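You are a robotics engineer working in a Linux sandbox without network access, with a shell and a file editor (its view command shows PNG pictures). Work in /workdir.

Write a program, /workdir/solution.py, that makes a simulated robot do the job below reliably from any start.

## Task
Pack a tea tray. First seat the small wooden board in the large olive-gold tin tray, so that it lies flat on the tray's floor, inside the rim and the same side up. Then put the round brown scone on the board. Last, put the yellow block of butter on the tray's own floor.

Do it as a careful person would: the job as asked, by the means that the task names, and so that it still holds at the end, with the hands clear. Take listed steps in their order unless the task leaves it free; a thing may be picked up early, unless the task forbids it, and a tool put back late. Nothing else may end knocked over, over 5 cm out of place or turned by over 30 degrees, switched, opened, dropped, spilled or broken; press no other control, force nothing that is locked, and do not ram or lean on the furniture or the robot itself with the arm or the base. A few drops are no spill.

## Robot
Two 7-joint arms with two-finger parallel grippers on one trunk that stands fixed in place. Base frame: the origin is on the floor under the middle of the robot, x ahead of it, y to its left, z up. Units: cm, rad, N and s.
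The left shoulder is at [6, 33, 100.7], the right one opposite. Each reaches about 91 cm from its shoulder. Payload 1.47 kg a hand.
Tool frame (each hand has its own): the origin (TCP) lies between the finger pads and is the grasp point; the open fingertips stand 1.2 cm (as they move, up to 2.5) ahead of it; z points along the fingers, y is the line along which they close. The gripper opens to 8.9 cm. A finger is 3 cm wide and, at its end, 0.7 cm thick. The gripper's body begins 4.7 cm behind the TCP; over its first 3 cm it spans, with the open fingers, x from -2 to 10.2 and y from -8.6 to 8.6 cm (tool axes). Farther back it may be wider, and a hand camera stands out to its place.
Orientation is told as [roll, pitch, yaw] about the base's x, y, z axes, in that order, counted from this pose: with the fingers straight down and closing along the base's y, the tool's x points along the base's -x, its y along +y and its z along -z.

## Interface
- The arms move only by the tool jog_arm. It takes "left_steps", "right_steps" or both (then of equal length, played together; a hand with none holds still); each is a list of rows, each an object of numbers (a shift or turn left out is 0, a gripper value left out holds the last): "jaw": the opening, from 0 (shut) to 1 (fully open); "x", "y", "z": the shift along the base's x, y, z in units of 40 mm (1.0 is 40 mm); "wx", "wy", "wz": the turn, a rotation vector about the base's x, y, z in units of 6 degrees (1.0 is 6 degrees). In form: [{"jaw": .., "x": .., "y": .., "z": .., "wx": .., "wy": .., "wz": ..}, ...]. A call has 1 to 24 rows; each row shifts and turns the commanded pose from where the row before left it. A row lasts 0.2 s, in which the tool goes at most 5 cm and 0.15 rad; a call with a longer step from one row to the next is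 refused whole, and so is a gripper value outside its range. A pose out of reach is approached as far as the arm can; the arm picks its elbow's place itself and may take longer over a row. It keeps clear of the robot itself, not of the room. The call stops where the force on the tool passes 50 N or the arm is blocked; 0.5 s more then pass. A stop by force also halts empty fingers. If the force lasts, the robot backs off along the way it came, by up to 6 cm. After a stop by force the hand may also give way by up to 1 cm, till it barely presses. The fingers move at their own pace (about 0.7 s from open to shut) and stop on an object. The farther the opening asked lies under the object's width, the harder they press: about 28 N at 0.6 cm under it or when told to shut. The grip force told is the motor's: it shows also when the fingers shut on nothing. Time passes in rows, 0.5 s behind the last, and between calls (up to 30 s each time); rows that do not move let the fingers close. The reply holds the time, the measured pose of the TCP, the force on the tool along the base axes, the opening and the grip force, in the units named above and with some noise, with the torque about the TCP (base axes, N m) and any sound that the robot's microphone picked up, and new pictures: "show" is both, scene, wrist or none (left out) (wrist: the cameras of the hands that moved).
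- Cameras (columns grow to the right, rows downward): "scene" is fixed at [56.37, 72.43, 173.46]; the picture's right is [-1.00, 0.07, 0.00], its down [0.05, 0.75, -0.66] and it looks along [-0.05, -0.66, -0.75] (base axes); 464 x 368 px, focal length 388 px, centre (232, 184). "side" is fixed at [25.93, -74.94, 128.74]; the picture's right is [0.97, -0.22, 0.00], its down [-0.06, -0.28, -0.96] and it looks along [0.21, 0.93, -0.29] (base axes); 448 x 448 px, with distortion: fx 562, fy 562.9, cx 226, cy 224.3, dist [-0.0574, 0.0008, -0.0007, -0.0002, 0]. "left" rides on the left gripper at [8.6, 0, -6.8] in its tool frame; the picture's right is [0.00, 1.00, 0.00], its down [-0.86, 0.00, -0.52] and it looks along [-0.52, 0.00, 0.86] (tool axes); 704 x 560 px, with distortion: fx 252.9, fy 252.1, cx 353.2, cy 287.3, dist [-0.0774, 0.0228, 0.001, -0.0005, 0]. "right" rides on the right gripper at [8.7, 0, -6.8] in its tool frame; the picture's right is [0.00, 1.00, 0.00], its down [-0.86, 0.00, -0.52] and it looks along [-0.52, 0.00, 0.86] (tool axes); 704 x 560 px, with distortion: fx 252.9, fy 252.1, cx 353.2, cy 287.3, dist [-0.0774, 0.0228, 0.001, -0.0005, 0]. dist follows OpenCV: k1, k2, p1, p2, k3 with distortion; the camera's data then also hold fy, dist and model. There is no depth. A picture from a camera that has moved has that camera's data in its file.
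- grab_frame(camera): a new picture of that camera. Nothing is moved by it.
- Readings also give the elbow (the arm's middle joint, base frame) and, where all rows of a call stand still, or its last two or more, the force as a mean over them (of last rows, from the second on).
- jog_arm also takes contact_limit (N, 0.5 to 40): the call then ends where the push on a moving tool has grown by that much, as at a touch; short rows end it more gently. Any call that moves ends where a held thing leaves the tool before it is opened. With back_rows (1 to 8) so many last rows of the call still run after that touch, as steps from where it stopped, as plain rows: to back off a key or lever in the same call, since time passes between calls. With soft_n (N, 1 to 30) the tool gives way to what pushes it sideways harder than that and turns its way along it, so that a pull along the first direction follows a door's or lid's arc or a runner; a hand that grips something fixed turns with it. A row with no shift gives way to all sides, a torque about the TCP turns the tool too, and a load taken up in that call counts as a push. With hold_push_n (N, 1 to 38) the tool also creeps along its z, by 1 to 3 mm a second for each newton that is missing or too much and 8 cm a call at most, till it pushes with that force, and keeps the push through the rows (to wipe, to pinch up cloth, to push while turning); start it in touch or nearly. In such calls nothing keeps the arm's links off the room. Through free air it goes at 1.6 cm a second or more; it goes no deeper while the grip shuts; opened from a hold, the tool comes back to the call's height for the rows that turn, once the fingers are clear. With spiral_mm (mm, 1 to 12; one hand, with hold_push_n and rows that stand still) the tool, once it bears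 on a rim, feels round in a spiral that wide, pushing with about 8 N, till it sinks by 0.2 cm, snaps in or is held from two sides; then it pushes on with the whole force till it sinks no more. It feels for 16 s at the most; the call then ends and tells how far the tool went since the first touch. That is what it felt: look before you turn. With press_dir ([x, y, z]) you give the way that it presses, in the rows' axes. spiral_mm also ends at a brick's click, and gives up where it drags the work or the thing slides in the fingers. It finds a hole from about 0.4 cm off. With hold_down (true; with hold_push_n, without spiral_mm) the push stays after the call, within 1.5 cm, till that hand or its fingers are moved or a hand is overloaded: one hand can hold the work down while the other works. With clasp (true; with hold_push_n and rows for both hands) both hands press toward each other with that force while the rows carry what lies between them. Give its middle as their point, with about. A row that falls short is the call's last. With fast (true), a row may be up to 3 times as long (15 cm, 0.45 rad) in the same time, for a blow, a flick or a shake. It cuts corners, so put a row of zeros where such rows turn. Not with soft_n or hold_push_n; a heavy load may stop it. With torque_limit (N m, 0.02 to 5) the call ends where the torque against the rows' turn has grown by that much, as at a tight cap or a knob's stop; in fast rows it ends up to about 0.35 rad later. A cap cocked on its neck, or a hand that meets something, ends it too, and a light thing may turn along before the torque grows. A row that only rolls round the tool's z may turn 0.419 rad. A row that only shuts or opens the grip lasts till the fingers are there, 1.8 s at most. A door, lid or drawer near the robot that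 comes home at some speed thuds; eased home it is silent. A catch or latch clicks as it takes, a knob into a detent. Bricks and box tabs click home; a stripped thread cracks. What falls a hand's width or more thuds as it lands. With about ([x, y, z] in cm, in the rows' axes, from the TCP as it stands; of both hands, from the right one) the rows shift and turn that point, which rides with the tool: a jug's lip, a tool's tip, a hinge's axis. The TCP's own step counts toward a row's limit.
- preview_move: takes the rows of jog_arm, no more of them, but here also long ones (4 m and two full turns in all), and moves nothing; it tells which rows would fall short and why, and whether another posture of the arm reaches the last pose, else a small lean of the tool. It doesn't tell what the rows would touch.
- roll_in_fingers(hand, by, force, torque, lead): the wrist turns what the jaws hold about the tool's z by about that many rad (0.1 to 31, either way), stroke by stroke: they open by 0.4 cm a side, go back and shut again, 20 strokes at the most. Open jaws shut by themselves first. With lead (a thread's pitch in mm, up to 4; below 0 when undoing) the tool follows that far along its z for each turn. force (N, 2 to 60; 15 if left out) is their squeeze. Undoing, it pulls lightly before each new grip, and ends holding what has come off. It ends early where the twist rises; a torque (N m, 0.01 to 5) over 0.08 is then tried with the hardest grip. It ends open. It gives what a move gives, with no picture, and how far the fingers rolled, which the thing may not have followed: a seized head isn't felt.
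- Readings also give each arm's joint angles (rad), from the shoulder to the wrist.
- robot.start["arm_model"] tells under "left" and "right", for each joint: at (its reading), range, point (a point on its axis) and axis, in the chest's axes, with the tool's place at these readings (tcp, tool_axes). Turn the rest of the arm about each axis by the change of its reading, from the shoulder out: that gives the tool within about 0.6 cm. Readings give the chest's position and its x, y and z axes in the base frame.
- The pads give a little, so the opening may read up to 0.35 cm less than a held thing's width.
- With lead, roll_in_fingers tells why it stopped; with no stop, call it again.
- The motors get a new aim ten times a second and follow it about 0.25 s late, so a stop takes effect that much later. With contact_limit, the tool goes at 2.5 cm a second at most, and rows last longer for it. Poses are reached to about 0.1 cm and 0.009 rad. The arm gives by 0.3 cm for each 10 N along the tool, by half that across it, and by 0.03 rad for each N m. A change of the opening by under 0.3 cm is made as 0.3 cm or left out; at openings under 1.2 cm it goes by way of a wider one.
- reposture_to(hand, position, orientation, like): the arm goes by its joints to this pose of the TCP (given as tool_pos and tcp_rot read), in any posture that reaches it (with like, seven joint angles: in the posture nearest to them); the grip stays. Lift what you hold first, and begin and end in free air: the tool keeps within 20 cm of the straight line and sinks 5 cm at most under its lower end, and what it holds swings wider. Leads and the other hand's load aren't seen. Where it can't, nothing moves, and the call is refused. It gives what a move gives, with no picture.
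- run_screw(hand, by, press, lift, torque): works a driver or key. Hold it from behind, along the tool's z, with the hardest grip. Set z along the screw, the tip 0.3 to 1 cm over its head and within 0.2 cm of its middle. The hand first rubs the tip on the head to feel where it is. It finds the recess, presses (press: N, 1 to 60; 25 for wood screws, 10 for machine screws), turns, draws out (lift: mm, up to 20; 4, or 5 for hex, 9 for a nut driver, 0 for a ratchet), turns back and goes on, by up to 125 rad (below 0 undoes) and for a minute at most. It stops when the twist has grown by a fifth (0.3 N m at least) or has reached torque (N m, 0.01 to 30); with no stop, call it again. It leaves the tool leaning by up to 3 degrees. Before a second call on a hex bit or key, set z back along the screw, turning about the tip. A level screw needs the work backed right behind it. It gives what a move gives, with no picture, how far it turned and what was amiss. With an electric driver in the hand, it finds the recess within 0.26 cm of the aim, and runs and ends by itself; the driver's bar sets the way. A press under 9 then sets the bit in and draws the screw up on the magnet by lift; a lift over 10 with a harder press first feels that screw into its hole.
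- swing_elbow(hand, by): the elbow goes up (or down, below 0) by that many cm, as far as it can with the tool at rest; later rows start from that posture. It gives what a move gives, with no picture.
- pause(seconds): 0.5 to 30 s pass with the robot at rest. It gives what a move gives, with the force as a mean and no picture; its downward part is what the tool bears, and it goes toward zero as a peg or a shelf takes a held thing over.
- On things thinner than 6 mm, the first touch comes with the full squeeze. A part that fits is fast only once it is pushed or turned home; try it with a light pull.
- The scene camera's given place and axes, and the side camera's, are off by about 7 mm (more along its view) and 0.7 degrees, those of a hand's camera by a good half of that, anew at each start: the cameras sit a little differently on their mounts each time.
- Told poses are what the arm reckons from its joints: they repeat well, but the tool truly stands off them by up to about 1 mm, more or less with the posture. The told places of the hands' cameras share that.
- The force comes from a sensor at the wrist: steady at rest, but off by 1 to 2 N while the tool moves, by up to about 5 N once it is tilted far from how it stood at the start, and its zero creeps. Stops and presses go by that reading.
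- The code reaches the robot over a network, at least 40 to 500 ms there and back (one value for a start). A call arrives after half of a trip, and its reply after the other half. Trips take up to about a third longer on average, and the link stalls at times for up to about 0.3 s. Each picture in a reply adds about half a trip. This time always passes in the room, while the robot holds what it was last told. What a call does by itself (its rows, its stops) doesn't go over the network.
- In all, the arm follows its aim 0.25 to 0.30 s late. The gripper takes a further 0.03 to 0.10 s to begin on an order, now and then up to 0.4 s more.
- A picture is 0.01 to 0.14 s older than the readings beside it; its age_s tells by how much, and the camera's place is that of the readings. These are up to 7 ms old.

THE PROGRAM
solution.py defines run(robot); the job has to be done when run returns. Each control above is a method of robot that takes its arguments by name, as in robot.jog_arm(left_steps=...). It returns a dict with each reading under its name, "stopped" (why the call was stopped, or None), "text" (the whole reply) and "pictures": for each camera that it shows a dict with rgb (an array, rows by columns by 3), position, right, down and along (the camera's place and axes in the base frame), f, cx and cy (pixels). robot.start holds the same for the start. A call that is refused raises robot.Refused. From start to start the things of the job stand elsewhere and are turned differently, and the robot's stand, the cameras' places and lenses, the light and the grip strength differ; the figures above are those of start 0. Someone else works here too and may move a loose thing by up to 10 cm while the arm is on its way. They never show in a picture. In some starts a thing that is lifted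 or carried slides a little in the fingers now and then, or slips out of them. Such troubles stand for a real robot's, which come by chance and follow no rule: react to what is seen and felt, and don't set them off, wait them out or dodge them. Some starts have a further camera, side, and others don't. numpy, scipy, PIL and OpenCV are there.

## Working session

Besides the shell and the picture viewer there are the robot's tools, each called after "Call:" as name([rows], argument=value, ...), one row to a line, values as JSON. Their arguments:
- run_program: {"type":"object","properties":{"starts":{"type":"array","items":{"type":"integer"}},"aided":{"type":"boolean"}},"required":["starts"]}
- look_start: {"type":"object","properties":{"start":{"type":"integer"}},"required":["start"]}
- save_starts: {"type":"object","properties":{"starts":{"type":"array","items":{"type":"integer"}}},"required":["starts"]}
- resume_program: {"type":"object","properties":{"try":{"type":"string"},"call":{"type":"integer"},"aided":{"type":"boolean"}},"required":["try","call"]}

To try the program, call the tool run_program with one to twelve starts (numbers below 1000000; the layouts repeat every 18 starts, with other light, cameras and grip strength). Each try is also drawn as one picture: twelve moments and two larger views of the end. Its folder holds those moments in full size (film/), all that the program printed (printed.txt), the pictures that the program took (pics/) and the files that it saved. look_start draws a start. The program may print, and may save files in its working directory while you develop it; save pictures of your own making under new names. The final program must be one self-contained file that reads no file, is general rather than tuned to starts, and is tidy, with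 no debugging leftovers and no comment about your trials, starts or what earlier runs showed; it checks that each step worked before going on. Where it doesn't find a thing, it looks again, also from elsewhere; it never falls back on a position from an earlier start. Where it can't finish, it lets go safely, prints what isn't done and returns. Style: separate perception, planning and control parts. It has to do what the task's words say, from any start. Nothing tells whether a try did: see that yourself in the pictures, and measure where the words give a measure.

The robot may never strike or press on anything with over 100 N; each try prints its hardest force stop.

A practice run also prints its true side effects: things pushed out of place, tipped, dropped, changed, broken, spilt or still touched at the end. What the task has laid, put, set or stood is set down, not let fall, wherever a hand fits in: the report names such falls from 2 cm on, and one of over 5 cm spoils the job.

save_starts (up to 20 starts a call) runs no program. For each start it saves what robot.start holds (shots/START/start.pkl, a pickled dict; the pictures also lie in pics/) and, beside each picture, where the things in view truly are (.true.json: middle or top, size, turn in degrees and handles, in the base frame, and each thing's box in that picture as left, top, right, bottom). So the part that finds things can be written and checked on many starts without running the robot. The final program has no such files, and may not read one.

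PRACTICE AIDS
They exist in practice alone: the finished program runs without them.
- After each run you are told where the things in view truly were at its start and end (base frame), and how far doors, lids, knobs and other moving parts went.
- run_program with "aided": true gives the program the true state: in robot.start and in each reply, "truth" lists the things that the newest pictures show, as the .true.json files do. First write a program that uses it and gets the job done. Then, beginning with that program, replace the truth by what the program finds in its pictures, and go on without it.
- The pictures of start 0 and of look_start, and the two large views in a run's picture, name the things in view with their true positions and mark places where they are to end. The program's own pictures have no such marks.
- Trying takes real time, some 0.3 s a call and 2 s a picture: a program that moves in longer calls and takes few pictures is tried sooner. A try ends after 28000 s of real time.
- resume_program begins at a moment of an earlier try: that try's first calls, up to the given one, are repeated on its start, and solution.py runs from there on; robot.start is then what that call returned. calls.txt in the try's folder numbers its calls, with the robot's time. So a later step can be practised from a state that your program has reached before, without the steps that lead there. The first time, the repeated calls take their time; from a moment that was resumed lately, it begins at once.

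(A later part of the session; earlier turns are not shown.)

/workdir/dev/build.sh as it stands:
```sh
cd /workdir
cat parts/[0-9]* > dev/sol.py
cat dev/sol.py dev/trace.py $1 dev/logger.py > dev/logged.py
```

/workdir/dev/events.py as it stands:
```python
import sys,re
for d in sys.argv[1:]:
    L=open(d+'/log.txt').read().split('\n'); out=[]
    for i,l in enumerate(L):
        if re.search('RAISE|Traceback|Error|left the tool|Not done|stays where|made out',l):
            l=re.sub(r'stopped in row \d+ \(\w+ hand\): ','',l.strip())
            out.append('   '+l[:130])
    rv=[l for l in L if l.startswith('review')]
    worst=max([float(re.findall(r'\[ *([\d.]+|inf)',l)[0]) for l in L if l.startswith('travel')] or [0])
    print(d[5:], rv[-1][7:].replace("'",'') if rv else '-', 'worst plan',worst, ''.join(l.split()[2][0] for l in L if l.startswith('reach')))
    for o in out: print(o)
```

Call:
run_program(starts=[156,174,161,162,163,164,165,166,167,172,176,192])

```text
start 156: the program ran to its end; ended at 176 s after 100 calls; force stops 0; side effects: none; picture: runs/030_start156/film.png
truly, at the start (base frame, cm): narrow pine board middle [17.0, 65.1, 95.9], turned -45.0 degrees; tin tray top [37.5, 41.7, 91.4], turned 45.0 degrees; scone middle [55.1, 12.9, 94.0], turned 37.0 degrees; block of butter middle [20.7, 79.7, 92.3], turned 25.0 degrees; ramekin middle [17.0, 65.1, 93.3], turned -45.0 degrees; ramekin middle [34.6, 85.6, 134.1], turned -45.0 degrees; biscuit tub lid middle [34.6, 89.8, 99.9], turned -45.0 degrees; bag of wraps middle [63.0, 23.6, 101.1]; shortcake biscuit middle [32.5, 91.9, 94.4], turned -47.0 degrees; biscuit tub middle [34.6, 89.8, 95.2], turned -45.0 degrees; shortcake biscuit middle [32.5, 91.9, 93.2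], turned -46.0 degrees; shortcake biscuit middle [36.8, 87.7, 94.4], turned -43.0 degrees; shortcake biscuit middle [32.5, 91.9, 92.0], turned -45.0 degrees; shortcake biscuit middle [36.8, 87.7, 93.2], turned -44.0 degrees; shortcake biscuit middle [36.8, 87.7, 92.0], turned -45.0 degrees; red egg box middle [66.1, 20.9, 95.4], turned -41.0 degrees
truly, at the end (base frame, cm): narrow pine board middle [41.9, 38.4, 91.8], turned -39.0 degrees; tin tray top [37.5, 41.7, 91.4], turned 45.0 degrees; scone middle [42.7, 38.5, 94.6], turned 68.0 degrees; block of butter middle [32.6, 46.7, 92.7], turned 134.0 degrees; ramekin middle [17.0, 65.1, 93.3], turned -45.0 degrees; ramekin middle [34.6, 85.6, 134.1], turned -45.0 degrees; biscuit tub lid middle [34.6, 89.8, 99.9], turned -45.0 degrees; tin tray middle [37.5, 41.7, 91.9], turned 45.0 degrees; shortcake biscuit middle [36.8, 87.7, 94.4], turned -43.0 degrees; biscuit tub middle [34.6, 89.8, 95.2], turned -45.0 degrees; shortcake biscuit middle [32.5, 91.9, 94.4], turned -47.0 degrees
truly, parts that move: pan unit drawer slides from 0 (shut) to 370 (open) mm: 0 at the start, 0 to 0 on the way, 0 at the end; corner unit drawer slides from 0 (shut) to 370 (open) mm: 0 at the start, 0 to 0 on the way, 0 at the end

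start 174: the program ran to its end; ended at 219 s after 111 calls; force stops 0; side effects: none; picture: runs/030_start174/film.png
truly, at the start (base frame, cm): narrow pine board middle [16.9, 65.1, 95.9], turned -45.0 degrees; tin tray top [37.5, 41.7, 91.4], turned 45.0 degrees; scone middle [55.1, 12.9, 94.0], turned 37.0 degrees; block of butter middle [20.7, 79.7, 92.3], turned 25.0 degrees; ramekin middle [16.9, 65.1, 93.3], turned -45.0 degrees; bag of wraps middle [63.0, 23.6, 101.1]; red egg box middle [66.1, 20.9, 95.4], turned -41.0 degrees; biscuit tub lid middle [34.6, 89.8, 99.9], turned -45.0 degrees; bag of herbs middle [72.6, 15.1, 100.6]; shortcake biscuit middle [32.5, 91.9, 94.4], turned -47.0 degrees; shortcake biscuit middle [32.5, 91.9, 93.2], turned -46.0 degrees; biscuit tub middle [34.6, 89.8, 95.2], turned -45.0 degrees; shortcake biscuit middle [36.7, 87.7, 94.4], turned -43.0 degrees; shortcake biscuit middle [32.5, 91.9, 92.0], turned -45.0 degrees; green glass board middle [71.1, 12.4, 91.3], turned -45.0 degrees; shortcake biscuit middle [36.7, 87.7, 93.2], turned -44.0 degrees
truly, at the end (base frame, cm): narrow pine board middle [42.5, 38.2, 91.8], turned -36.0 degrees; tin tray top [37.5, 41.7, 91.4], turned 45.0 degrees; scone middle [42.9, 38.4, 94.6], turned 35.0 degrees; block of butter middle [29.1, 44.8, 92.7], turned -75.0 degrees; ramekin middle [16.9, 65.1, 93.3], turned -45.0 degrees; biscuit tub lid middle [34.6, 89.8, 99.9], turned -45.0 degrees; tin tray middle [37.5, 41.7, 91.9], turned 45.0 degrees; shortcake biscuit middle [36.7, 87.7, 94.4], turned -43.0 degrees; biscuit tub middle [34.6, 89.8, 95.2], turned -45.0 degrees; shortcake biscuit middle [32.5, 91.9, 94.4], turned -47.0 degrees
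truly, parts that move: pan unit drawer slides from 0 (shut) to 370 (open) mm: 0 at the start, 0 to 0 on the way, 0 at the end; corner unit drawer slides from 0 (shut) to 370 (open) mm: 0 at the start, 0 to 0 on the way, 0 at the end

start 161: the program ran to its end; ended at 201 s after 113 calls; force stops 0; side effects: none; picture: runs/030_start161/film.png
truly, at the start (base frame, cm): narrow pine board middle [58.0, 39.0, 95.9], turned -90.0 degrees; tin tray top [52.4, 13.3, 91.4], turned -3.0 degrees; scone middle [47.9, -31.0, 94.0], turned 8.0 degrees; block of butter middle [68.8, 46.4, 92.3], turned 133.0 degrees; tin tray middle [52.4, 13.3, 91.9], turned -3.0 degrees; bag of wraps middle [61.2, -22.9, 101.1]; red egg box middle [61.5, -27.0, 95.4], turned -86.0 degrees; ramekin middle [58.0, 39.0, 93.3], turned -90.0 degrees; pan unit drawer middle [59.5, -1.2, 77.2], slid to 0.0 (shut 0.0, open 37.0); soya carton middle [79.0, 5.5, 101.4], turned -82.0 degrees; soya carton middle [80.0, -2.5, 101.4], turned -85.0 degrees; bag of herbs middle [62.0, -35.6, 100.6]
truly, at the end (base frame, cm): narrow pine board middle [51.9, 6.4, 91.8], turned -87.0 degrees; tin tray top [52.4, 13.3, 91.4], turned -3.0 degrees; scone middle [52.2, 6.4, 94.6], turned 37.0 degrees; block of butter middle [57.1, 21.0, 92.7], turned 86.0 degrees; bag of herbs middle [62.0, -35.6, 100.6]; bag of wraps middle [61.2, -22.9, 101.1]; red egg box middle [61.5, -27.0, 95.4], turned -86.0 degrees; green glass board middle [59.0, -36.5, 91.3], turned -90.0 degrees; red apple middle [61.9, -49.1, 95.8], turned 54.0 degrees; bunch of bananas middle [64.7, -56.1, 102.6], turned -74.0 degrees; clear fruit bowl middle [64.0, -53.5, 97.9], turned -90.0 degrees; red apple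 middle [59.4, -55.6, 95.7], turned 125.0 degrees; orange middle [68.3, -51.3, 95.9]; dinner plate middle [64.0, -53.5, 92.8], turned -90.0 degrees; ramekin middle [58.0, 39.0, 93.3], turned -90.0 degrees; bag of greens middle [87.0, -26.0, 102.9], turned -90.0 degrees
truly, parts that move: pan unit drawer slides from 0 (shut) to 370 (open) mm: 0 at the start, 0 to 0 on the way, 0 at the end; corner unit drawer slides from 0 (shut) to 370 (open) mm: 0 at the start, 0 to 0 on the way, 0 at the end

start 162: the program ran to its end; ended at 196 s after 96 calls; force stops 0; side effects: none; picture: runs/030_start162/film.png
truly, at the start (base frame, cm): narrow pine board middle [58.0, 39.0, 95.9], turned -90.0 degrees; tin tray top [53.4, 12.3, 91.4], turned -177.0 degrees; scone middle [47.8, -17.9, 94.0], turned 96.0 degrees; block of butter middle [76.9, 28.6, 92.3], turned 103.0 degrees; ramekin middle [58.0, 39.0, 93.3], turned -90.0 degrees; tin tray middle [53.4, 12.3, 91.9], turned -177.0 degrees; bag of wraps middle [61.2, -22.9, 101.1]
truly, at the end (base frame, cm): narrow pine board middle [53.6, 5.1, 91.8], turned -79.0 degrees; tin tray top [53.4, 12.3, 91.4], turned -177.0 degrees; scone middle [53.8, 5.1, 94.6], turned 126.0 degrees; block of butter middle [59.1, 20.9, 92.7], turned 93.0 degrees; bag of herbs middle [62.0, -35.6, 100.6]; bag of wraps middle [61.2, -22.9, 101.1]; red egg box middle [61.5, -27.0, 95.4], turned -86.0 degrees; ramekin middle [58.0, 39.0, 93.3], turned -90.0 degrees; green glass board middle [59.0, -36.5, 91.3], turned -90.0 degrees; red apple middle [61.9, -49.1, 95.8], turned 55.0 degrees; bunch of bananas middle [64.7, -56.0, 102.6], turned -74.0 degrees; red apple middle [59.4, -55.6, 95.7], turned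 125.0 degrees; clear fruit bowl middle [64.0, -53.5, 97.9], turned -90.0 degrees; orange middle [68.3, -51.2, 95.9]; dinner plate middle [64.0, -53.5, 92.8], turned -90.0 degrees; tin tray middle [53.4, 12.3, 91.9], turned -177.0 degrees
truly, parts that move: pan unit drawer slides from 0 (shut) to 370 (open) mm: 0 at the start, 0 to 0 on the way, 0 at the end; corner unit drawer slides from 0 (shut) to 370 (open) mm: 0 at the start, 0 to 0 on the way, 0 at the end

start 163: the program ran to its end; ended at 216 s after 101 calls; force stops 0; side effects: none; picture: runs/030_start163/film.png
truly, at the start (base frame, cm): narrow pine board middle [58.0, 29.0, 95.9], turned -90.0 degrees; tin tray top [56.0, -2.0, 91.4], turned 0.0 degrees; scone middle [48.0, -26.5, 94.0], turned 170.0 degrees; block of butter middle [72.9, 24.8, 92.3], turned 17.0 degrees; tin tray middle [56.0, -2.0, 91.9], turned 0.0 degrees; bag of wraps middle [61.3, -32.9, 101.1]; red egg box middle [61.5, -37.0, 95.4], turned -86.0 degrees
truly, at the end (base frame, cm): narrow pine board middle [55.7, -8.9, 91.8], turned -82.0 degrees; tin tray top [56.0, -2.0, 91.4], turned 0.0 degrees; scone middle [55.8, -8.5, 94.6], turned -174.0 degrees; block of butter middle [60.1, 4.4, 92.7], turned 0.0 degrees; bag of herbs middle [62.0, -45.6, 100.6]; bag of wraps middle [61.3, -32.9, 101.1]; red egg box middle [61.5, -37.0, 95.4], turned -86.0 degrees; green glass board middle [59.0, -46.5, 91.3], turned -90.0 degrees; ramekin middle [58.0, 29.0, 93.3], turned -90.0 degrees; red apple middle [61.9, -59.0, 95.8], turned 54.0 degrees; bunch of bananas middle [64.7, -66.0, 102.6], turned -74.0 degrees; red apple middle [59.4, -65.6, 95.7], turned 125.0 degrees; clear fruit bowl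 middle [64.0, -63.5, 97.9], turned -90.0 degrees; orange middle [68.3, -61.2, 95.9]; dinner plate middle [64.0, -63.5, 92.8], turned -90.0 degrees
truly, parts that move: pan unit drawer slides from 0 (shut) to 370 (open) mm: 0 at the start, 0 to 0 on the way, 0 at the end; corner unit drawer slides from 0 (shut) to 370 (open) mm: 0 at the start, 0 to 0 on the way, 0 at the end

start 164: the program ran to its end; ended at 201 s after 101 calls; force stops 0; side effects: none; picture: runs/030_start164/film.png
truly, at the start (base frame, cm): narrow pine board middle [58.0, 24.0, 95.9], turned -90.0 degrees; tin tray top [56.0, -7.0, 91.4], turned 0.0 degrees; scone middle [47.9, -35.5, 94.0], turned -90.0 degrees; block of butter middle [69.3, 20.5, 92.3], turned -43.0 degrees; tin tray middle [56.0, -7.0, 91.9], turned 0.0 degrees; bag of wraps middle [61.2, -37.9, 101.1]
truly, at the end (base frame, cm): narrow pine board middle [55.7, -14.8, 91.8], turned -83.0 degrees; tin tray top [56.0, -7.0, 91.4], turned 0.0 degrees; scone middle [55.3, -14.4, 94.6], turned -62.0 degrees; block of butter middle [56.6, -1.3, 92.7], turned -60.0 degrees; bag of wraps middle [61.2, -37.9, 101.1]; bag of herbs middle [62.0, -50.6, 100.6]; red egg box middle [61.5, -42.0, 95.4], turned -86.0 degrees; ramekin middle [58.0, 24.0, 93.3], turned -90.0 degrees; green glass board middle [59.0, -51.5, 91.3], turned -90.0 degrees; red apple middle [61.9, -64.1, 95.8], turned 54.0 degrees; bunch of bananas middle [64.7, -71.0, 102.6], turned -74.0 degrees; red apple middle [59.4, -70.6, 95.7], turned 125.0 degrees; clear fruit bowl middle [64.0, -68.5, 97.9], turned -90.0 degrees; orange middle [68.2, -66.2, 95.9]; dinner plate middle [64.0, -68.5, 92.8], turned -90.0 degrees
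truly, parts that move: pan unit drawer slides from 0 (shut) to 370 (open) mm: 0 at the start, 0 to 0 on the way, 0 at the end; corner unit drawer slides from 0 (shut) to 370 (open) mm: 0 at the start, 0 to 0 on the way, 0 at the end

start 165: the program ran to its end; ended at 194 s after 98 calls; force stops 0; side effects: none; picture: runs/030_start165/film.png
truly, at the start (base frame, cm): narrow pine board middle [58.0, 24.0, 95.9], turned -90.0 degrees; tin tray top [56.0, -4.5, 91.4], turned 3.0 degrees; scone middle [47.8, -30.1, 94.0], turned -96.0 degrees; block of butter middle [73.0, 23.5, 92.3], turned -153.0 degrees; tin tray middle [56.0, -4.5, 91.9], turned 3.0 degrees; ramekin middle [58.0, 24.0, 93.3], turned -90.0 degrees; bag of wraps middle [61.2, -37.9, 101.1]; soya carton middle [79.0, -9.5, 101.4], turned -82.0 degrees
truly, at the end (base frame, cm): narrow pine board middle [55.7, -12.4, 91.8], turned -82.0 degrees; tin tray top [56.0, -4.5, 91.4], turned 3.0 degrees; scone middle [56.1, -12.6, 94.6], turned -82.0 degrees; block of butter middle [59.4, 2.0, 92.7], turned -177.0 degrees; bag of wraps middle [61.2, -37.9, 101.1]; ramekin middle [58.0, 24.0, 93.3], turned -90.0 degrees; bag of herbs middle [62.0, -50.6, 100.6]; red egg box middle [61.5, -42.0, 95.4], turned -86.0 degrees; green glass board middle [59.0, -51.5, 91.3], turned -90.0 degrees; bunch of bananas middle [64.7, -71.0, 102.6], turned -74.0 degrees; red apple middle [59.4, -70.6, 95.7], turned 125.0 degrees; clear fruit bowl middle [64.0, -68.5, 97.9], turned -90.0 degrees; orange middle [68.3, -66.2, 95.9]; dinner plate middle [64.0, -68.5, 92.8], turned -90.0 degrees; biscuit tub lid middle [88.0, 29.0, 99.9], turned -90.0 degrees; shortcake biscuit middle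 [88.0, 32.0, 94.4], turned -92.0 degrees
truly, parts that move: pan unit drawer slides from 0 (shut) to 370 (open) mm: 0 at the start, 0 to 0 on the way, 0 at the end; corner unit drawer slides from 0 (shut) to 370 (open) mm: 0 at the start, 0 to 0 on the way, 0 at the end

start 166: the program ran to its end; ended at 233 s after 108 calls; force stops 0; side effects: none; picture: runs/030_start166/film.png
truly, at the start (base frame, cm): narrow pine board middle [63.0, 34.0, 95.9], turned -90.0 degrees; tin tray top [61.0, 3.0, 91.4], turned 0.0 degrees; scone middle [52.9, -35.1, 94.0], turned 94.0 degrees; block of butter middle [81.7, 36.3, 92.3], turned 111.0 degrees; tin tray middle [61.0, 3.0, 91.9], turned 0.0 degrees; bag of wraps middle [66.2, -27.9, 101.1]; ramekin middle [63.0, 34.0, 93.3], turned -90.0 degrees; red egg box middle [66.5, -32.0, 95.4], turned -86.0 degrees
truly, at the end (base frame, cm): narrow pine board middle [60.9, -3.9, 91.8], turned -86.0 degrees; tin tray top [61.0, 3.0, 91.4], turned 0.0 degrees; scone middle [61.2, -3.6, 94.6], turned 109.0 degrees; block of butter middle [67.1, 10.9, 92.7], turned 90.0 degrees; bag of wraps middle [66.2, -27.9, 101.1]; bag of herbs middle [67.0, -40.6, 100.6]; red egg box middle [66.5, -32.0, 95.4], turned -86.0 degrees; ramekin middle [63.0, 34.0, 93.3], turned -90.0 degrees; green glass board middle [64.0, -41.5, 91.3], turned -90.0 degrees; red apple middle [66.9, -54.1, 95.8], turned 55.0 degrees; red apple middle [64.4, -60.6, 95.7], turned 125.0 degrees; bunch of bananas middle [69.7, -61.0, 102.6], turned -74.0 degrees; clear fruit bowl middle [69.0, -58.5, 97.9], turned -90.0 degrees; orange middle [73.3, -56.2, 95.9]; dinner plate middle [69.0, -58.5, 92.8], turned -90.0 degrees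; tin tray middle [61.0, 3.0, 91.9], turned 0.0 degrees
truly, parts that move: pan unit drawer slides from 0 (shut) to 370 (open) mm: 0 at the start, 0 to 0 on the way, 0 at the end; corner unit drawer slides from 0 (shut) to 370 (open) mm: 0 at the start, 0 to 0 on the way, 0 at the end

start 167: the program ran to its end; ended at 208 s after 103 calls; force stops 0; side effects: none; picture: runs/030_start167/film.png
truly, at the start (base frame, cm): narrow pine board middle [63.0, 24.0, 95.9], turned -90.0 degrees; tin tray top [61.0, -7.0, 91.4], turned 0.0 degrees; scone middle [53.0, -32.9, 94.0], turned 99.0 degrees; block of butter middle [87.2, 15.5, 92.3], turned 2.0 degrees; tin tray middle [61.0, -7.0, 91.9], turned 0.0 degrees; bag of wraps middle [66.3, -37.9, 101.1]; ramekin middle [63.0, 24.0, 93.3], turned -90.0 degrees
truly, at the end (base frame, cm): narrow pine board middle [60.6, -14.0, 91.8], turned -82.0 degrees; tin tray top [61.0, -7.0, 91.4], turned 0.0 degrees; scone middle [61.2, -13.7, 94.6], turned 104.0 degrees; block of butter middle [59.0, 1.2, 92.7], turned -30.0 degrees; bag of wraps middle [66.3, -37.9, 101.1]; bag of herbs middle [67.0, -50.6, 100.6]; ramekin middle [63.0, 24.0, 93.3], turned -90.0 degrees; red egg box middle [66.5, -42.0, 95.4], turned -86.0 degrees; green glass board middle [64.0, -51.5, 91.3], turned -90.0 degrees; red apple middle [66.9, -64.0, 95.8], turned 55.0 degrees; red apple middle [64.4, -70.6, 95.8], turned 125.0 degrees; bunch of bananas middle [69.7, -71.0, 102.6], turned -74.0 degrees; clear fruit bowl middle [69.0, -68.5, 97.9], turned -90.0 degrees; orange middle [73.3, -66.2, 95.9]; dinner plate middle [69.0, -68.5, 92.8], turned -90.0 degrees
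truly, parts that move: pan unit drawer slides from 0 (shut) to 370 (open) mm: 0 at the start, 0 to 0 on the way, 0 at the end

start 172: the program ran to its end; ended at 208 s after 112 calls; force stops 0; side effects: none; picture: runs/030_start172/film.png
truly, at the start (base frame, cm): narrow pine board middle [58.0, 29.0, 95.9], turned -90.0 degrees; tin tray top [56.0, -2.0, 91.4], turned 0.0 degrees; scone middle [48.5, -34.4, 94.0], turned 64.0 degrees; block of butter middle [81.6, 18.6, 92.3], turned 138.0 degrees; ramekin middle [58.0, 29.0, 93.3], turned -90.0 degrees; tin tray middle [56.0, -2.0, 91.9], turned 0.0 degrees; bag of wraps middle [61.2, -32.9, 101.1]; red egg box middle [61.5, -37.0, 95.4], turned -86.0 degrees
truly, at the end (base frame, cm): narrow pine board middle [55.8, -8.9, 91.8], turned -84.0 degrees; tin tray top [56.0, -2.0, 91.4], turned 0.0 degrees; scone middle [56.1, -8.5, 94.6], turned 93.0 degrees; block of butter middle [62.2, 6.1, 92.7], turned 90.0 degrees; bag of herbs middle [62.0, -45.6, 100.6]; bag of wraps middle [61.2, -32.9, 101.1]; red egg box middle [61.5, -37.0, 95.4], turned -86.0 degrees; green glass board middle [59.0, -46.5, 91.3], turned -90.0 degrees; ramekin middle [58.0, 29.0, 93.3], turned -90.0 degrees; red apple middle [61.9, -59.1, 95.8], turned 55.0 degrees; bunch of bananas middle [64.7, -66.0, 102.6], turned -74.0 degrees; red apple middle [59.4, -65.6, 95.7], turned 125.0 degrees; clear fruit bowl middle [64.0, -63.5, 97.9], turned -90.0 degrees; orange middle [68.3, -61.2, 95.9]; dinner plate middle [64.0, -63.5, 92.8], turned -90.0 degrees
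truly, parts that move: pan unit drawer slides from 0 (shut) to 370 (open) mm: 0 at the start, 0 to 0 on the way, 0 at the end; corner unit drawer slides from 0 (shut) to 370 (open) mm: 0 at the start, 0 to 0 on the way, 0 at the end

start 176: the program ran to its end; ended at 196 s after 112 calls; force stops 0; side effects: none; picture: runs/030_start176/film.png
truly, at the start (base frame, cm): narrow pine board middle [63.0, 34.0, 95.9], turned -90.0 degrees; tin tray top [61.0, 3.0, 91.4], turned 0.0 degrees; scone middle [53.4, -29.4, 94.0], turned 55.0 degrees; block of butter middle [87.7, 27.9, 92.3], turned -175.0 degrees; tin tray middle [61.0, 3.0, 91.9], turned 0.0 degrees; bag of wraps middle [66.3, -27.9, 101.1]
truly, at the end (base frame, cm): narrow pine board middle [60.9, -4.4, 91.8], turned -88.0 degrees; tin tray top [61.0, 3.0, 91.4], turned 0.0 degrees; scone middle [61.5, -4.7, 94.6], turned 84.0 degrees; block of butter middle [65.1, 8.8, 92.7], turned 180.0 degrees; bag of wraps middle [66.3, -27.9, 101.1]; bag of herbs middle [67.0, -40.6, 100.6]; red egg box middle [66.5, -32.0, 95.4], turned -86.0 degrees; ramekin middle [63.0, 34.0, 93.3], turned -90.0 degrees; green glass board middle [64.0, -41.5, 91.3], turned -90.0 degrees; red apple middle [66.9, -54.0, 95.8], turned 54.0 degrees; red apple middle [64.4, -60.6, 95.7], turned 125.0 degrees; bunch of bananas middle [69.7, -61.0, 102.6], turned -74.0 degrees; clear fruit bowl middle [69.0, -58.5, 97.9], turned -90.0 degrees; orange middle [73.3, -56.2, 95.9]; dinner plate middle [69.0, -58.5, 92.8], turned -90.0 degrees; tin tray middle [61.0, 3.0, 91.9], turned 0.0 degrees
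truly, parts that move: pan unit drawer slides from 0 (shut) to 370 (open) mm: 0 at the start, 0 to 0 on the way, 0 at the end; corner unit drawer slides from 0 (shut) to 370 (open) mm: 0 at the start, 0 to 0 on the way, 0 at the end

start 192: the program ran to its end; ended at 207 s after 105 calls; force stops 0; side effects: none; picture: runs/030_start192/film.png
truly, at the start (base frame, cm): narrow pine board middle [16.9, 65.1, 95.9], turned -45.0 degrees; tin tray top [37.5, 41.7, 91.4], turned 45.0 degrees; scone middle [55.1, 12.9, 94.0], turned 37.0 degrees; block of butter middle [20.7, 79.7, 92.3], turned 25.0 degrees; ramekin middle [16.9, 65.1, 93.3], turned -45.0 degrees; ramekin middle [34.6, 85.6, 134.1], turned -45.0 degrees; biscuit tub lid middle [34.6, 89.8, 99.9], turned -45.0 degrees; shortcake biscuit middle [32.5, 91.9, 94.4], turned -47.0 degrees; biscuit tub middle [34.6, 89.8, 95.2], turned -45.0 degrees; shortcake biscuit middle [32.5, 91.9, 93.2], turned -46.0 degrees; shortcake biscuit middle [36.7, 87.7, 94.4], turned -43.0 degrees; shortcake biscuit middle [32.5, 91.9, 92.0], turned -45.0 degrees; shortcake biscuit middle [36.7, 87.7, 93.2], turned -44.0 degrees; shortcake biscuit middle [36.7, 87.7, 92.0], turned -45.0 degrees; bag of wraps middle [63.0, 23.6, 101.1]
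truly, at the end (base frame, cm): narrow pine board middle [42.2, 38.9, 91.8], turned -39.0 degrees; tin tray top [37.5, 41.7, 91.4], turned 45.0 degrees; scone middle [42.6, 39.3, 94.6], turned 68.0 degrees; block of butter middle [36.3, 51.5, 92.7], turned -16.0 degrees; ramekin middle [16.9, 65.1, 93.3], turned -45.0 degrees; ramekin middle [34.6, 85.6, 134.1], turned -45.0 degrees; biscuit tub lid middle [34.6, 89.8, 99.9], turned -45.0 degrees; tin tray middle [37.5, 41.7, 91.9], turned 45.0 degrees; shortcake biscuit middle [36.7, 87.7, 94.4], turned -43.0 degrees; biscuit tub middle [34.6, 89.8, 95.2], turned -45.0 degrees
truly, parts that move: pan unit drawer slides from 0 (shut) to 370 (open) mm: 0 at the start, 0 to 0 on the way, 0 at the end; corner unit drawer slides from 0 (shut) to 370 (open) mm: 0 at the start, 0 to 0 on the way, 0 at the end
```

```bash
cd /workdir && sh dev/build.sh && cp dev/sol.py solution.py && wc -l solution.py && python3 dev/events.py runs/030_* 2>&1 | tail -60
```

```text
1560 solution.py
030_start156 (board, 3.8, 0.97) (scone, 1.6, 0.85) (butter, 3.2, 0.91) worst plan 11.4 lll
   RAISE travel reposture_to was refused: it found no way there; nothing moved
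030_start161 (board, 3.8, 1.0) (scone, 2.0, 0.87) (butter, 4.3, 0.97) worst plan 4.6 lrll
   RAISE run the butter has been moved
030_start162 (board, 3.4, 1.0) (scone, 2.4, 0.77) (butter, 4.3, 0.97) worst plan 9.2 lrl
030_start163 (board, 3.5, 0.96) (scone, 2.3, 0.86) (butter, 4.4, 0.99) worst plan 4.4 lrl
030_start164 (board, 2.9, 1.0) (scone, 2.2, 0.75) (butter, 3.4, 0.95) worst plan 4.4 lrl
030_start165 (board, 2.8, 0.99) (scone, 2.0, 0.89) (butter, 5.8, 1.0) worst plan 4.5 lrl
030_start166 (board, 4.1, 0.99) (scone, 2.4, 0.89) (butter, 4.6, 0.99) worst plan 10.7 lrl
030_start167 (board, 3.5, 0.99) (scone, 2.5, 0.95) (butter, 4.4, 1.0) worst plan 9.4 lrl
   50 jog r t 109.5 [52.72, -32.85, 94.51] F [-0.7, -0.4, 0.3] w 6.56 g 1.0 the held thing left the tool; the commanded pose is now t
   52 jog r t 112.2 [52.7, -32.88, 94.42] F [-1.1, 0.0, 0.6] w 6.24 g 1.4 the held thing left the tool; the commanded pose is now the
   87 jog l t 175.9 [86.93, 15.4, 94.15] F [1.3, -1.1, 1.9] w 4.84 g 3.7 the held thing left the tool; the commanded pose is now the 
030_start172 (board, 3.8, 0.98) (scone, 2.5, 0.89) (butter, 4.3, 0.91) worst plan 13.7 lrl
   51 jog r t 100.1 [48.02, -34.55, 94.48] F [0.1, 0.3, -0.3] w 6.6 g 0.0 the held thing left the tool; the commanded pose is now the
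   54 jog r t 103.7 [48.04, -34.56, 94.54] F [0.3, -0.2, 2.0] w 6.29 g 9.3 the held thing left the tool; the commanded pose is now th
030_start174 (board, 3.2, 0.99) (scone, 2.1, 0.83) (butter, 3.7, 0.97) worst plan 11.3 llll
   RAISE travel reposture_to was refused: it found no way there; nothing moved
   51 jog l t 112.3 [54.76, 12.83, 94.5] F [-0.3, -0.2, 0.3] w 6.54 g 0.2 the held thing left the tool; the commanded pose is now the
   RAISE run the butter has been moved
030_start176 (board, 3.8, 0.99) (scone, 1.8, 0.96) (butter, 5.2, 0.99) worst plan 10.9 lrl
   54 jog r t 102.8 [53.17, -29.45, 94.53] F [0.0, -0.3, -0.1] w 5.95 g 5.7 the held thing left the tool; the commanded pose is now t
   58 jog r t 107.5 [53.15, -29.45, 96.52] F [-0.3, 0.1, -0.8] w 5.82 g 2.0 the held thing left the tool; the commanded pose is now t
   94 jog l t 167.3 [87.56, 27.88, 94.16] F [0.9, 0.9, 0.9] w 4.8 g 1.6 the held thing left the tool; the commanded pose is now the m
030_start192 (board, 3.3, 0.99) (scone, 2.3, 0.92) (butter, 2.6, 1.0) worst plan 8.6 lll
   RAISE travel reposture_to was refused: it found no way there; nothing moved
   50 jog l t 109.7 [54.75, 12.61, 94.53] F [-0.2, 0.1, -0.5] w 6.57 g 0.8 the held thing left the tool; the commanded pose is now th
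   52 jog l t 112.5 [54.75, 12.58, 94.51] F [-0.2, -0.1, -0.9] w 6.27 g 0.9 the held thing left the tool; the commanded pose is now t
   54 jog l t 115.6 [54.73, 12.57, 94.46] F [-0.2, -0.1, 0.3] w 6.17 g 1.8 the held thing left the tool; the commanded pose is now th
   89 jog l t 177.0 [20.49, 79.44, 94.95] F [0.1, -0.4, -1.3] w 4.75 g 2.9 the held thing left the tool; the commanded pose is now th
```

```bash
cd /workdir && sed -n 1,420p solution.py
```

```text
"""Pack a tea tray: the board into the tray, the scone onto the board, the butter beside it.

The file has four parts: perception (pictures to things), planning (things to paths),
control (paths to robot calls) and the job itself. Units are cm, rad and N, in the base frame.
"""
from dataclasses import dataclass, field, replace
from itertools import chain, product

import cv2
import numpy as np
from scipy import ndimage
from scipy.spatial.transform import Rotation

# The room: the worktop's height, and the wall cupboards over its back part.
WORKTOP = 91.0
CUPBOARD_RISE = 33.5
CUPBOARD_SETBACK = 27.0
MAT_THICKNESS = 0.6

# The things: length, width and height.
SIZES = {
    "tray": (37.0, 31.0, 1.8),
    "board": (17.0, 10.0, 0.8),
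    "ramekin": (8.6, 8.6, 4.5),
    "scone": (6.8, 6.8, 4.8),
    "butter": (8.0, 5.0, 2.7),
}
CORNER_RADII = {"tray": 7.3, "board": 0.0, "ramekin": 4.3, "scone": 3.4, "butter": 0.0}
TRAY_FLOOR = 0.4
TRAY_WALL = 2.0

# The hand.
FULL_OPENING = 8.9
FINGER_HALF_WIDTH = 1.5
FINGERS_DOWN = np.diag([-1.0, 1.0, -1.0])

UP = np.array([0.0, 0.0, 1.0])


class Trouble(Exception):
    """A step did not work out; the message says how."""


# ======================================================================================
# Geometry
# ======================================================================================

def unit(vectors):
    vectors = np.asarray(vectors, float)
    return vectors / np.linalg.norm(vectors, axis=-1, keepdims=True)


def heading(angle):
    return np.array([np.cos(angle), np.sin(angle), 0.0])


def turn(axis, angle):
    return Rotation.from_rotvec(np.asarray(axis) * angle).as_matrix()


def axes_from(z, x):
    """The rotation whose z axis is z and whose x axis lies nearest to x."""
    z = unit(z)
    x = unit(x - z * np.dot(x, z))
    return np.stack([x, np.cross(z, x), z], axis=1)


def make_pose(position, rotation):
    pose = np.eye(4)
    pose[:3, :3], pose[:3, 3] = rotation, position
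    return pose


def shifted(poses, shift):
    poses = np.array(poses)
    poses[..., :3, 3] += shift
    return poses


def backed(poses, distance):
    """Poses drawn back along their own z axis."""
    return shifted(poses, -distance * poses[..., :3, 2])


def transform(poses, points):
    return points @ np.swapaxes(poses[..., :3, :3], -1, -2) + poses[..., None, :3, 3]


def difference(start, goal):
    """The shift and the rotation vector that lead from one pose to another."""
    rotation = goal[..., :3, :3] @ np.swapaxes(start[..., :3, :3], -1, -2)
    return goal[..., :3, 3] - start[..., :3, 3], Rotation.from_matrix(rotation).as_rotvec()


def advanced(poses, shift, rotation_vector):
    poses = shifted(poses, shift)
    poses[..., :3, :3] = Rotation.from_rotvec(rotation_vector).as_matrix() @ poses[..., :3, :3]
    return poses


@dataclass(frozen=True)
class Thing:
    """A thing's middle and axes; its x axis runs along its length."""
    name: str
    pose: np.ndarray
    score: float = 1.0

    @classmethod
    def resting(cls, name, place, yaw, level):
        centre = [place[0], place[1], level + SIZES[name][2] / 2]
        return cls(name, make_pose(centre, turn(UP, yaw)))

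    @property
    def size(self):
        return np.array(SIZES[self.name])

    @property
    def centre(self):
        return self.pose[:3, 3]

    @property
    def yaw(self):
        return np.arctan2(self.pose[1, 0], self.pose[0, 0])

    @property
    def tilt(self):
        return np.arccos(min(1.0, abs(self.pose[2, 2])))

    @property
    def half_height(self):
        return np.abs(self.pose[2, :3]) @ self.size / 2

    @property
    def foot(self):
        return self.centre[2] - self.half_height

    @property
    def top(self):
        return self.centre[2] + self.half_height

    def outline(self, inset=0.0):
        """Points round the thing in its own x-y plane."""
        radius = max(CORNER_RADII[self.name] - inset, 0.0)
        half = self.size[:2] / 2 - inset - radius
        angles = np.linspace(0, np.pi / 2, 7 if radius else 1)
        return np.array([[*(half * signs), 0.0] + radius * heading(quarter * np.pi / 2 + angle)
                         for quarter, signs in enumerate([(1, 1), (-1, 1), (-1, -1), (1, -1)])
                         for angle in angles])

    def plan_distance(self, points):
        """Signed distance from the thing's outline as seen from above, below 0 inside."""
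        radius = CORNER_RADII[self.name]
        local = (np.asarray(points)[..., :2] - self.centre[:2]) @ turn(UP, self.yaw)[:2, :2]
        beyond = np.abs(local) - (self.size[:2] / 2 - radius)
        return np.linalg.norm(np.maximum(beyond, 0), axis=-1) + np.minimum(beyond.max(-1), 0) - radius


@dataclass(frozen=True)
class Edge:
    """A straight edge of the worktop."""
    inward: np.ndarray
    offset: float

    def depth(self, points):
        return np.asarray(points)[..., :2] @ self.inward[:2] - self.offset


@dataclass
class Scene:
    """What is known of the worktop round a centre.

    That is its edges (the front one first), its clutter, its things, and the line along which each was last squeezed.
    """
    centre: np.ndarray
    edges: list
    clutter: "Clutter"
    things: dict = field(default_factory=dict)
    squeezed: dict = field(default_factory=dict)

    def edge_distance(self, points):
        """Signed distance from the worktop's outline, below 0 on the worktop."""
        return np.max([-edge.depth(points) for edge in self.edges], axis=0)

    @property
    def tray_floor(self):
        return self.things["tray"].foot + TRAY_FLOOR


# ======================================================================================
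# Perception
# ======================================================================================

# Colours are told as hues: ln(red / green) and ln(green / blue), less those of the tray.
# Each row: the material, its two hues, their spreads and their correlation.
MATERIALS = [
    ("tray", 0.0, -0.003, 0.016, 0.028, 0.4),
    ("board", 0.13, 0.066, 0.018, 0.025, 0.5),
    ("butter", -0.028, 0.13, 0.018, 0.042, 0.4),
    ("scone", 0.22, 0.02, 0.045, 0.055, 0.6),
    ("scone", 0.05, -0.09, 0.04, 0.055, 0.85),
    ("worktop", -0.02, -0.275, 0.018, 0.027, 0.5),
    ("mat", -0.165, -0.01, 0.02, 0.035, 0.0),
]
TRAY_HUES = ((0.02, 0.32), (0.32, 0.64))
MAY_COVER = {"tray": ("board", "scone", "butter"), "board": ("scone", "butter"), "scone": (), "butter": ("board",)}
LEAST_SCORE, SURE_SCORE = 0.4, 0.6
CELL = 0.5

# Where a hand shows in its own camera, in shares of the picture's height.
FINGERTIP_ROWS = (0.6, 0.715)
HAND_BODY_ROW = 0.85


def materials_behind(name):
    return {row[0] for row in MATERIALS} - {name, *MAY_COVER[name]}


def ground_grid(centre, reach, level=WORKTOP, cell=CELL):
    """Points of a level square grid, indexed by x and then by y."""
    steps = np.arange(-reach, reach + cell / 2, cell)
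    x, y = np.meshgrid(centre[0] + steps, centre[1] + steps, indexing="ij")
    return np.dstack([x, y, np.full_like(x, level)])


def sample(image, pixels):
    pixels = np.asarray(pixels, np.float32)
    rows = pixels.reshape(len(pixels), -1, 2)
    return cv2.remap(image, rows, None, cv2.INTER_LINEAR).reshape(pixels.shape[:-1] + image.shape[2:])


class View:
    """A picture with its camera; once it is tinted, also the chance of each material at each pixel."""

    def __init__(self, picture, on_hand=False):
        self.position = np.array(picture["position"], float)
        self.axes = np.array([picture["right"], picture["down"], picture["along"]], float)
        self.focal = np.array([picture["f"], picture.get("fy", picture["f"])])
        self.principal = np.array([picture["cx"], picture["cy"]])
        self.distortion = picture.get("dist", [0.0] * 5)
        self.logs = np.log(cv2.GaussianBlur(np.asarray(picture["rgb"], np.float32), (0, 0), 1.0) + 4)
        self.hues = -np.diff(self.logs, axis=2)
        self.on_hand = on_hand
        self.chances = {}

    def normalised(self, points):
        local = (points - self.position) @ self.axes.T
        return np.clip(local[..., :2] / np.maximum(local[..., 2:], 1e-3), -5, 5)

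    def project(self, points):
        x, y = np.moveaxis(self.normalised(points), -1, 0)
        k1, k2, p1, p2, k3 = self.distortion
        square = x * x + y * y
        radial = 1 + square * (k1 + square * (k2 + square * k3))
        bent = np.stack([x * radial + 2 * p1 * x * y + p2 * (square + 2 * x * x),
                         y * radial + 2 * p2 * x * y + p1 * (square + 2 * y * y)], axis=-1)
        return np.where(square[..., None] < 9, bent * self.focal + self.principal, -1e3)

    def distance(self, point):
        return np.linalg.norm(point - self.position)

    def guess_tint(self, centre):
        """The tray's hues in this picture: those that, together with the worktop's, cover the most ground."""
        hues = sample(self.hues, self.project(ground_grid(centre, 50))).reshape(-1, 2)
        step = 0.005
        bins = np.arange(-0.2, 0.8, step)
        counts = ndimage.gaussian_filter(np.histogram2d(*hues[hues.any(axis=1)].T, bins=[bins, bins])[0], 3.0)
        worktop = next(row[1:3] for row in MATERIALS if row[0] == "worktop")
        beside = ndimage.shift(ndimage.maximum_filter(counts, 9), -np.array(worktop) / step, order=0)
        plausible = np.outer(*[(low < bins[:-1]) & (bins[:-1] < high) for low, high in TRAY_HUES])
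        return bins[np.array(np.unravel_index(np.argmax(counts * beside * plausible), counts.shape))] + step / 2

    def finger_symmetry(self, columns):
        """How well the dark fingertips of a hand's picture mirror each other about each of these columns."""
        tips = slice(*(int(share * len(self.logs)) for share in FINGERTIP_ROWS))
        borders = np.diff(np.clip((3.9 - self.logs[tips, :, 1]) / 0.6, 0, 1), axis=1)
        matches = -np.fft.irfft(np.sum(np.fft.rfft(borders, 2 * borders.shape[1], axis=1) ** 2, axis=0))
        return np.interp(columns, np.arange(len(matches)) / 2 + 0.5, matches) / (np.sum(borders ** 2) + 1)

    def classify(self, tint):
        red, yellow = np.moveaxis(self.hues - np.float32(tint), 2, 0)
        lit = np.clip(self.logs[..., 1] - 3.0, 0, 0.5) * 2
        densities = {}
        for name, red_hue, yellow_hue, red_spread, yellow_spread, link in MATERIALS:
            a, b = (red - red_hue) / red_spread, (yellow - yellow_hue) / yellow_spread
            squares = (a * a - 2 * link * a * b + b * b) / (1 - link ** 2)
            scale = red_spread * yellow_spread * (1 - link ** 2) ** 0.5
            densities[name] = densities.get(name, 0) + lit * (1 + squares / 8) ** -5 / scale
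        # Where glare fills the red channel, the butter takes on the hue of the mat, which is never that bright.
        glare = densities["mat"] * (self.logs[..., 0] > np.log(235))
        densities.update(butter=densities["butter"] + glare, mat=densities["mat"] - glare)
        total = sum(densities.values()) + 5.0
        self.chances = {name: density / total for name, density in densities.items()}

    def chance(self, names, pixels):
        return sum(sample(self.chances[name], pixels) for name in names)


def hull_points(thing):
    """Points whose convex hull is the thing's shape."""
    rings = {"tray": [(TRAY_WALL, 0.0), (0.0, 0.95)], "board": [(0.0, 0.0), (0.0, 1.0)],
             "ramekin": [(0.0, 0.0), (0.0, 1.0)], "butter": [(0.0, 0.05), (0.0, 0.95)],
             "scone": [(0.5, 0.0), (0.0, 0.2), (0.0, 0.65), (0.6, 0.88), (2.0, 0.99)]}[thing.name]
    return transform(thing.pose, np.vstack([thing.outline(inset) + (height - 0.5) * thing.size[2] * UP
                                            for inset, height in rings]))


def silhouette(view, thing, count=80):
    """Points of the thing along its silhouette, their pixels and the outward normals there."""
    points = hull_points(thing)
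    flat = view.normalised(points)
    loop = cv2.convexHull(flat.astype(np.float32), returnPoints=False)[:, 0]
    loop = np.append(loop, loop[0])
    lengths = np.append(0, np.cumsum(np.linalg.norm(np.diff(flat[loop], axis=0), axis=1)))
    marks = (np.arange(count) + 0.5) / count * lengths[-1]
    here, ahead = (np.stack([np.interp(at, lengths, axis) for axis in points[loop].T], axis=1)
                   for at in (marks, marks + 1e-4 * lengths[-1]))
    pixels = view.project(here)
    along = unit(view.project(ahead) - pixels + 1e-9)
    return here, pixels, along[:, ::-1] * [1, -1]


def find_borders(view, name, pixels, normals, reach):
    """How many pixels out along each normal the material ends, and how clearly it does."""
    half = max(3, int(reach / 4))
    steps = np.arange(-int(reach) - half, int(reach) + half + 1)
    profiles = view.chance([name], pixels[:, None] + steps[:, None] * normals[:, None])
    taps = np.arange(-half, half + 1)
    kernel = -np.sign(taps) * (half + 1 - np.abs(taps))
    contrast = ndimage.correlate1d(profiles, kernel / kernel.clip(0).sum(), axis=1)[:, half:-half]
    steps = steps[half:-half]
    rated = contrast * (1 - 0.4 * (steps / reach) ** 2)
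    peak = (np.abs(steps - steps[rated.argmax(axis=1)][:, None]) <= 2) * contrast.clip(1e-3) ** 4
    offsets = peak @ steps / peak.sum(axis=1)
    # A blurred border truly lies where the hue is half way between those on its two sides.
    hues = sample(view.hues, pixels[:, None] + (offsets[:, None] + np.arange(-4, 7))[..., None] * normals[:, None])
    change = hues[:, :1] - hues[:, -1:]
    shares = (np.sum((hues - hues[:, -1:]) * change, axis=2) + 2e-4) / (np.sum(change ** 2, axis=2) + 4e-4)
    return offsets + shares.clip(0, 1).sum(axis=1) - 4.5, rated.max(axis=1).clip(0)


def agreement(view, thing, tolerance):
    """The share of the thing's silhouette that the picture bears out, less the share that it belies."""
    _, pixels, normals = silhouette(view, thing)
    offsets, clarity = find_borders(view, thing.name, pixels, normals, 2 * tolerance + 2)
    borne = (clarity > 0.35) & (np.abs(offsets) < tolerance)
    inside, outside = pixels - (tolerance + 2) * normals, pixels + (tolerance + 2) * normals
    belied = (view.chance(materials_behind(thing.name), inside) > 0.6) | (view.chance([thing.name], outside) > 0.6)
    covered = sum(view.chance([name], inside) for name in MAY_COVER[thing.name]) * ~borne
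    return (borne.mean() - (belied & ~borne).mean()) / (1 - 0.6 * covered.mean())


def inner_pixels(view, thing):
    """Pixels spread over the thing's silhouette, short of its border."""
    points = silhouette(view, thing, 24)[0]
    return view.project(thing.centre + np.array([0.3, 0.55, 0.75])[:, None, None] * (points - thing.centre))


def foreign_share(view, thing):
    """The share of the thing's silhouette in which a material shows that ought to be hidden by it."""
    return view.chance(materials_behind(thing.name), inner_pixels(view, thing)).mean()


def fit(view, thing, reach=2.5):
    """Shift and turn the thing till its silhouette lies on the borders of its material.

    Its height and the borders' blur may give a little during the fit, as the camera's place is not exact.
    """
    scale = view.focal[0] / view.distance(thing.centre)
    stiffness = scale ** 2 * np.array([0.05, 0.05, 2.5, 0.02, 6.0])
    level = thing.centre[2]
    for span in np.maximum(reach * scale * np.array([1, 1, 0.6, 0.35, 0.2, 0.2]), 4):
        points, pixels, normals = silhouette(view, thing)
        offsets, clarity = find_borders(view, thing.name, pixels, normals, span)
        motions = [*np.eye(3), np.cross(UP, points - thing.centre) / thing.size[0] * (thing.name != "scone")]
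        slopes = np.stack([np.sum((view.project(points + 0.01 * motion) - pixels) * normals, axis=1) / 0.01
                           for motion in motions] + [np.full(len(points), scale)], axis=1)
        pull, step = stiffness * [0, 0, level - thing.centre[2], 0, 0], np.zeros(5)
        for _ in range(3):
            weights = clarity ** 2 / (1 + ((offsets - slopes @ step) / (2 + 0.3 * span)) ** 2) ** 2
            step = np.linalg.solve((slopes.T * weights) @ slopes + np.diag(stiffness),
                                   slopes.T @ (weights * offsets) + pull)
        thing = replace(thing, pose=advanced(thing.pose, step[:3], step[3] / thing.size[0] * UP))
    score = agreement(view, thing, 1.5 + 0.3 * scale) - foreign_share(view, thing)
    return Thing(thing.name, shifted(thing.pose, (level - thing.centre[2]) * UP), score)


def search(view, name, level, centre, reach, count=3):
    """The likeliest places of a thing resting on a level, each fitted, within reach of a centre."""
    model = Thing.resting(name, (0, 0), 0.0, level)
    margin = np.ceil(np.hypot(*model.size[:2]) / 2 + 4)
    grid, patch = ground_grid(centre, reach + margin, model.centre[2]), ground_grid((0, 0), margin)
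    pixels = view.project(grid)
    own = view.chance([name], pixels)
    evidence = own - 0.5 * view.chance(materials_behind(name), pixels)
    yaws = [0.0] if name == "scone" else np.arange(18) * np.pi / 18
    ratings = []
    for yaw in yaws:
        beyond = Thing.resting(name, (0, 0), yaw, level).plan_distance(patch) - 0.3 * model.size[2]
        core, ring = np.float32(beyond < -0.3 * model.size[2]), np.float32((beyond > 0.5) & (beyond < 2.5))
        ratings.append(cv2.matchTemplate(evidence, core / core.sum(), cv2.TM_CCORR)
                       - cv2.matchTemplate(own, ring / ring.sum(), cv2.TM_CCORR))
    best, turns = np.max(ratings, axis=0), np.argmax(ratings, axis=0)
    peaks = np.argwhere((best == ndimage.maximum_filter(best, 11)) & (best > 0.2))
    peaks = sorted(map(tuple, peaks), key=lambda peak: -best[peak])[:count]
    return [fit(view, Thing.resting(name, centre[:2] - reach + CELL * np.array(peak), yaws[turns[peak]], level))
            for peak in peaks]


def support_level(view, thing, things):
    """The height of what lies under a thing's middle."""
    if thing.name == "tray":
        return WORKTOP
    for name, rise in (("ramekin", SIZES["ramekin"][2]), ("board", SIZES["board"][2]), ("tray", TRAY_FLOOR)):
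        under = things.get(name)
        if under and name != thing.name and under.foot < thing.foot + 0.8 and under.plan_distance(thing.centre) < 0:
            if under.foot + rise < thing.foot + 1.5:
                return under.foot + rise
    around = view.project(transform(thing.pose, thing.outline(-1.5) - thing.size[2] / 2 * UP))
    on_mat = view.chance(["mat"], around).mean() > view.chance(["worktop"], around).mean()
    return WORKTOP + MAT_THICKNESS * on_mat
```

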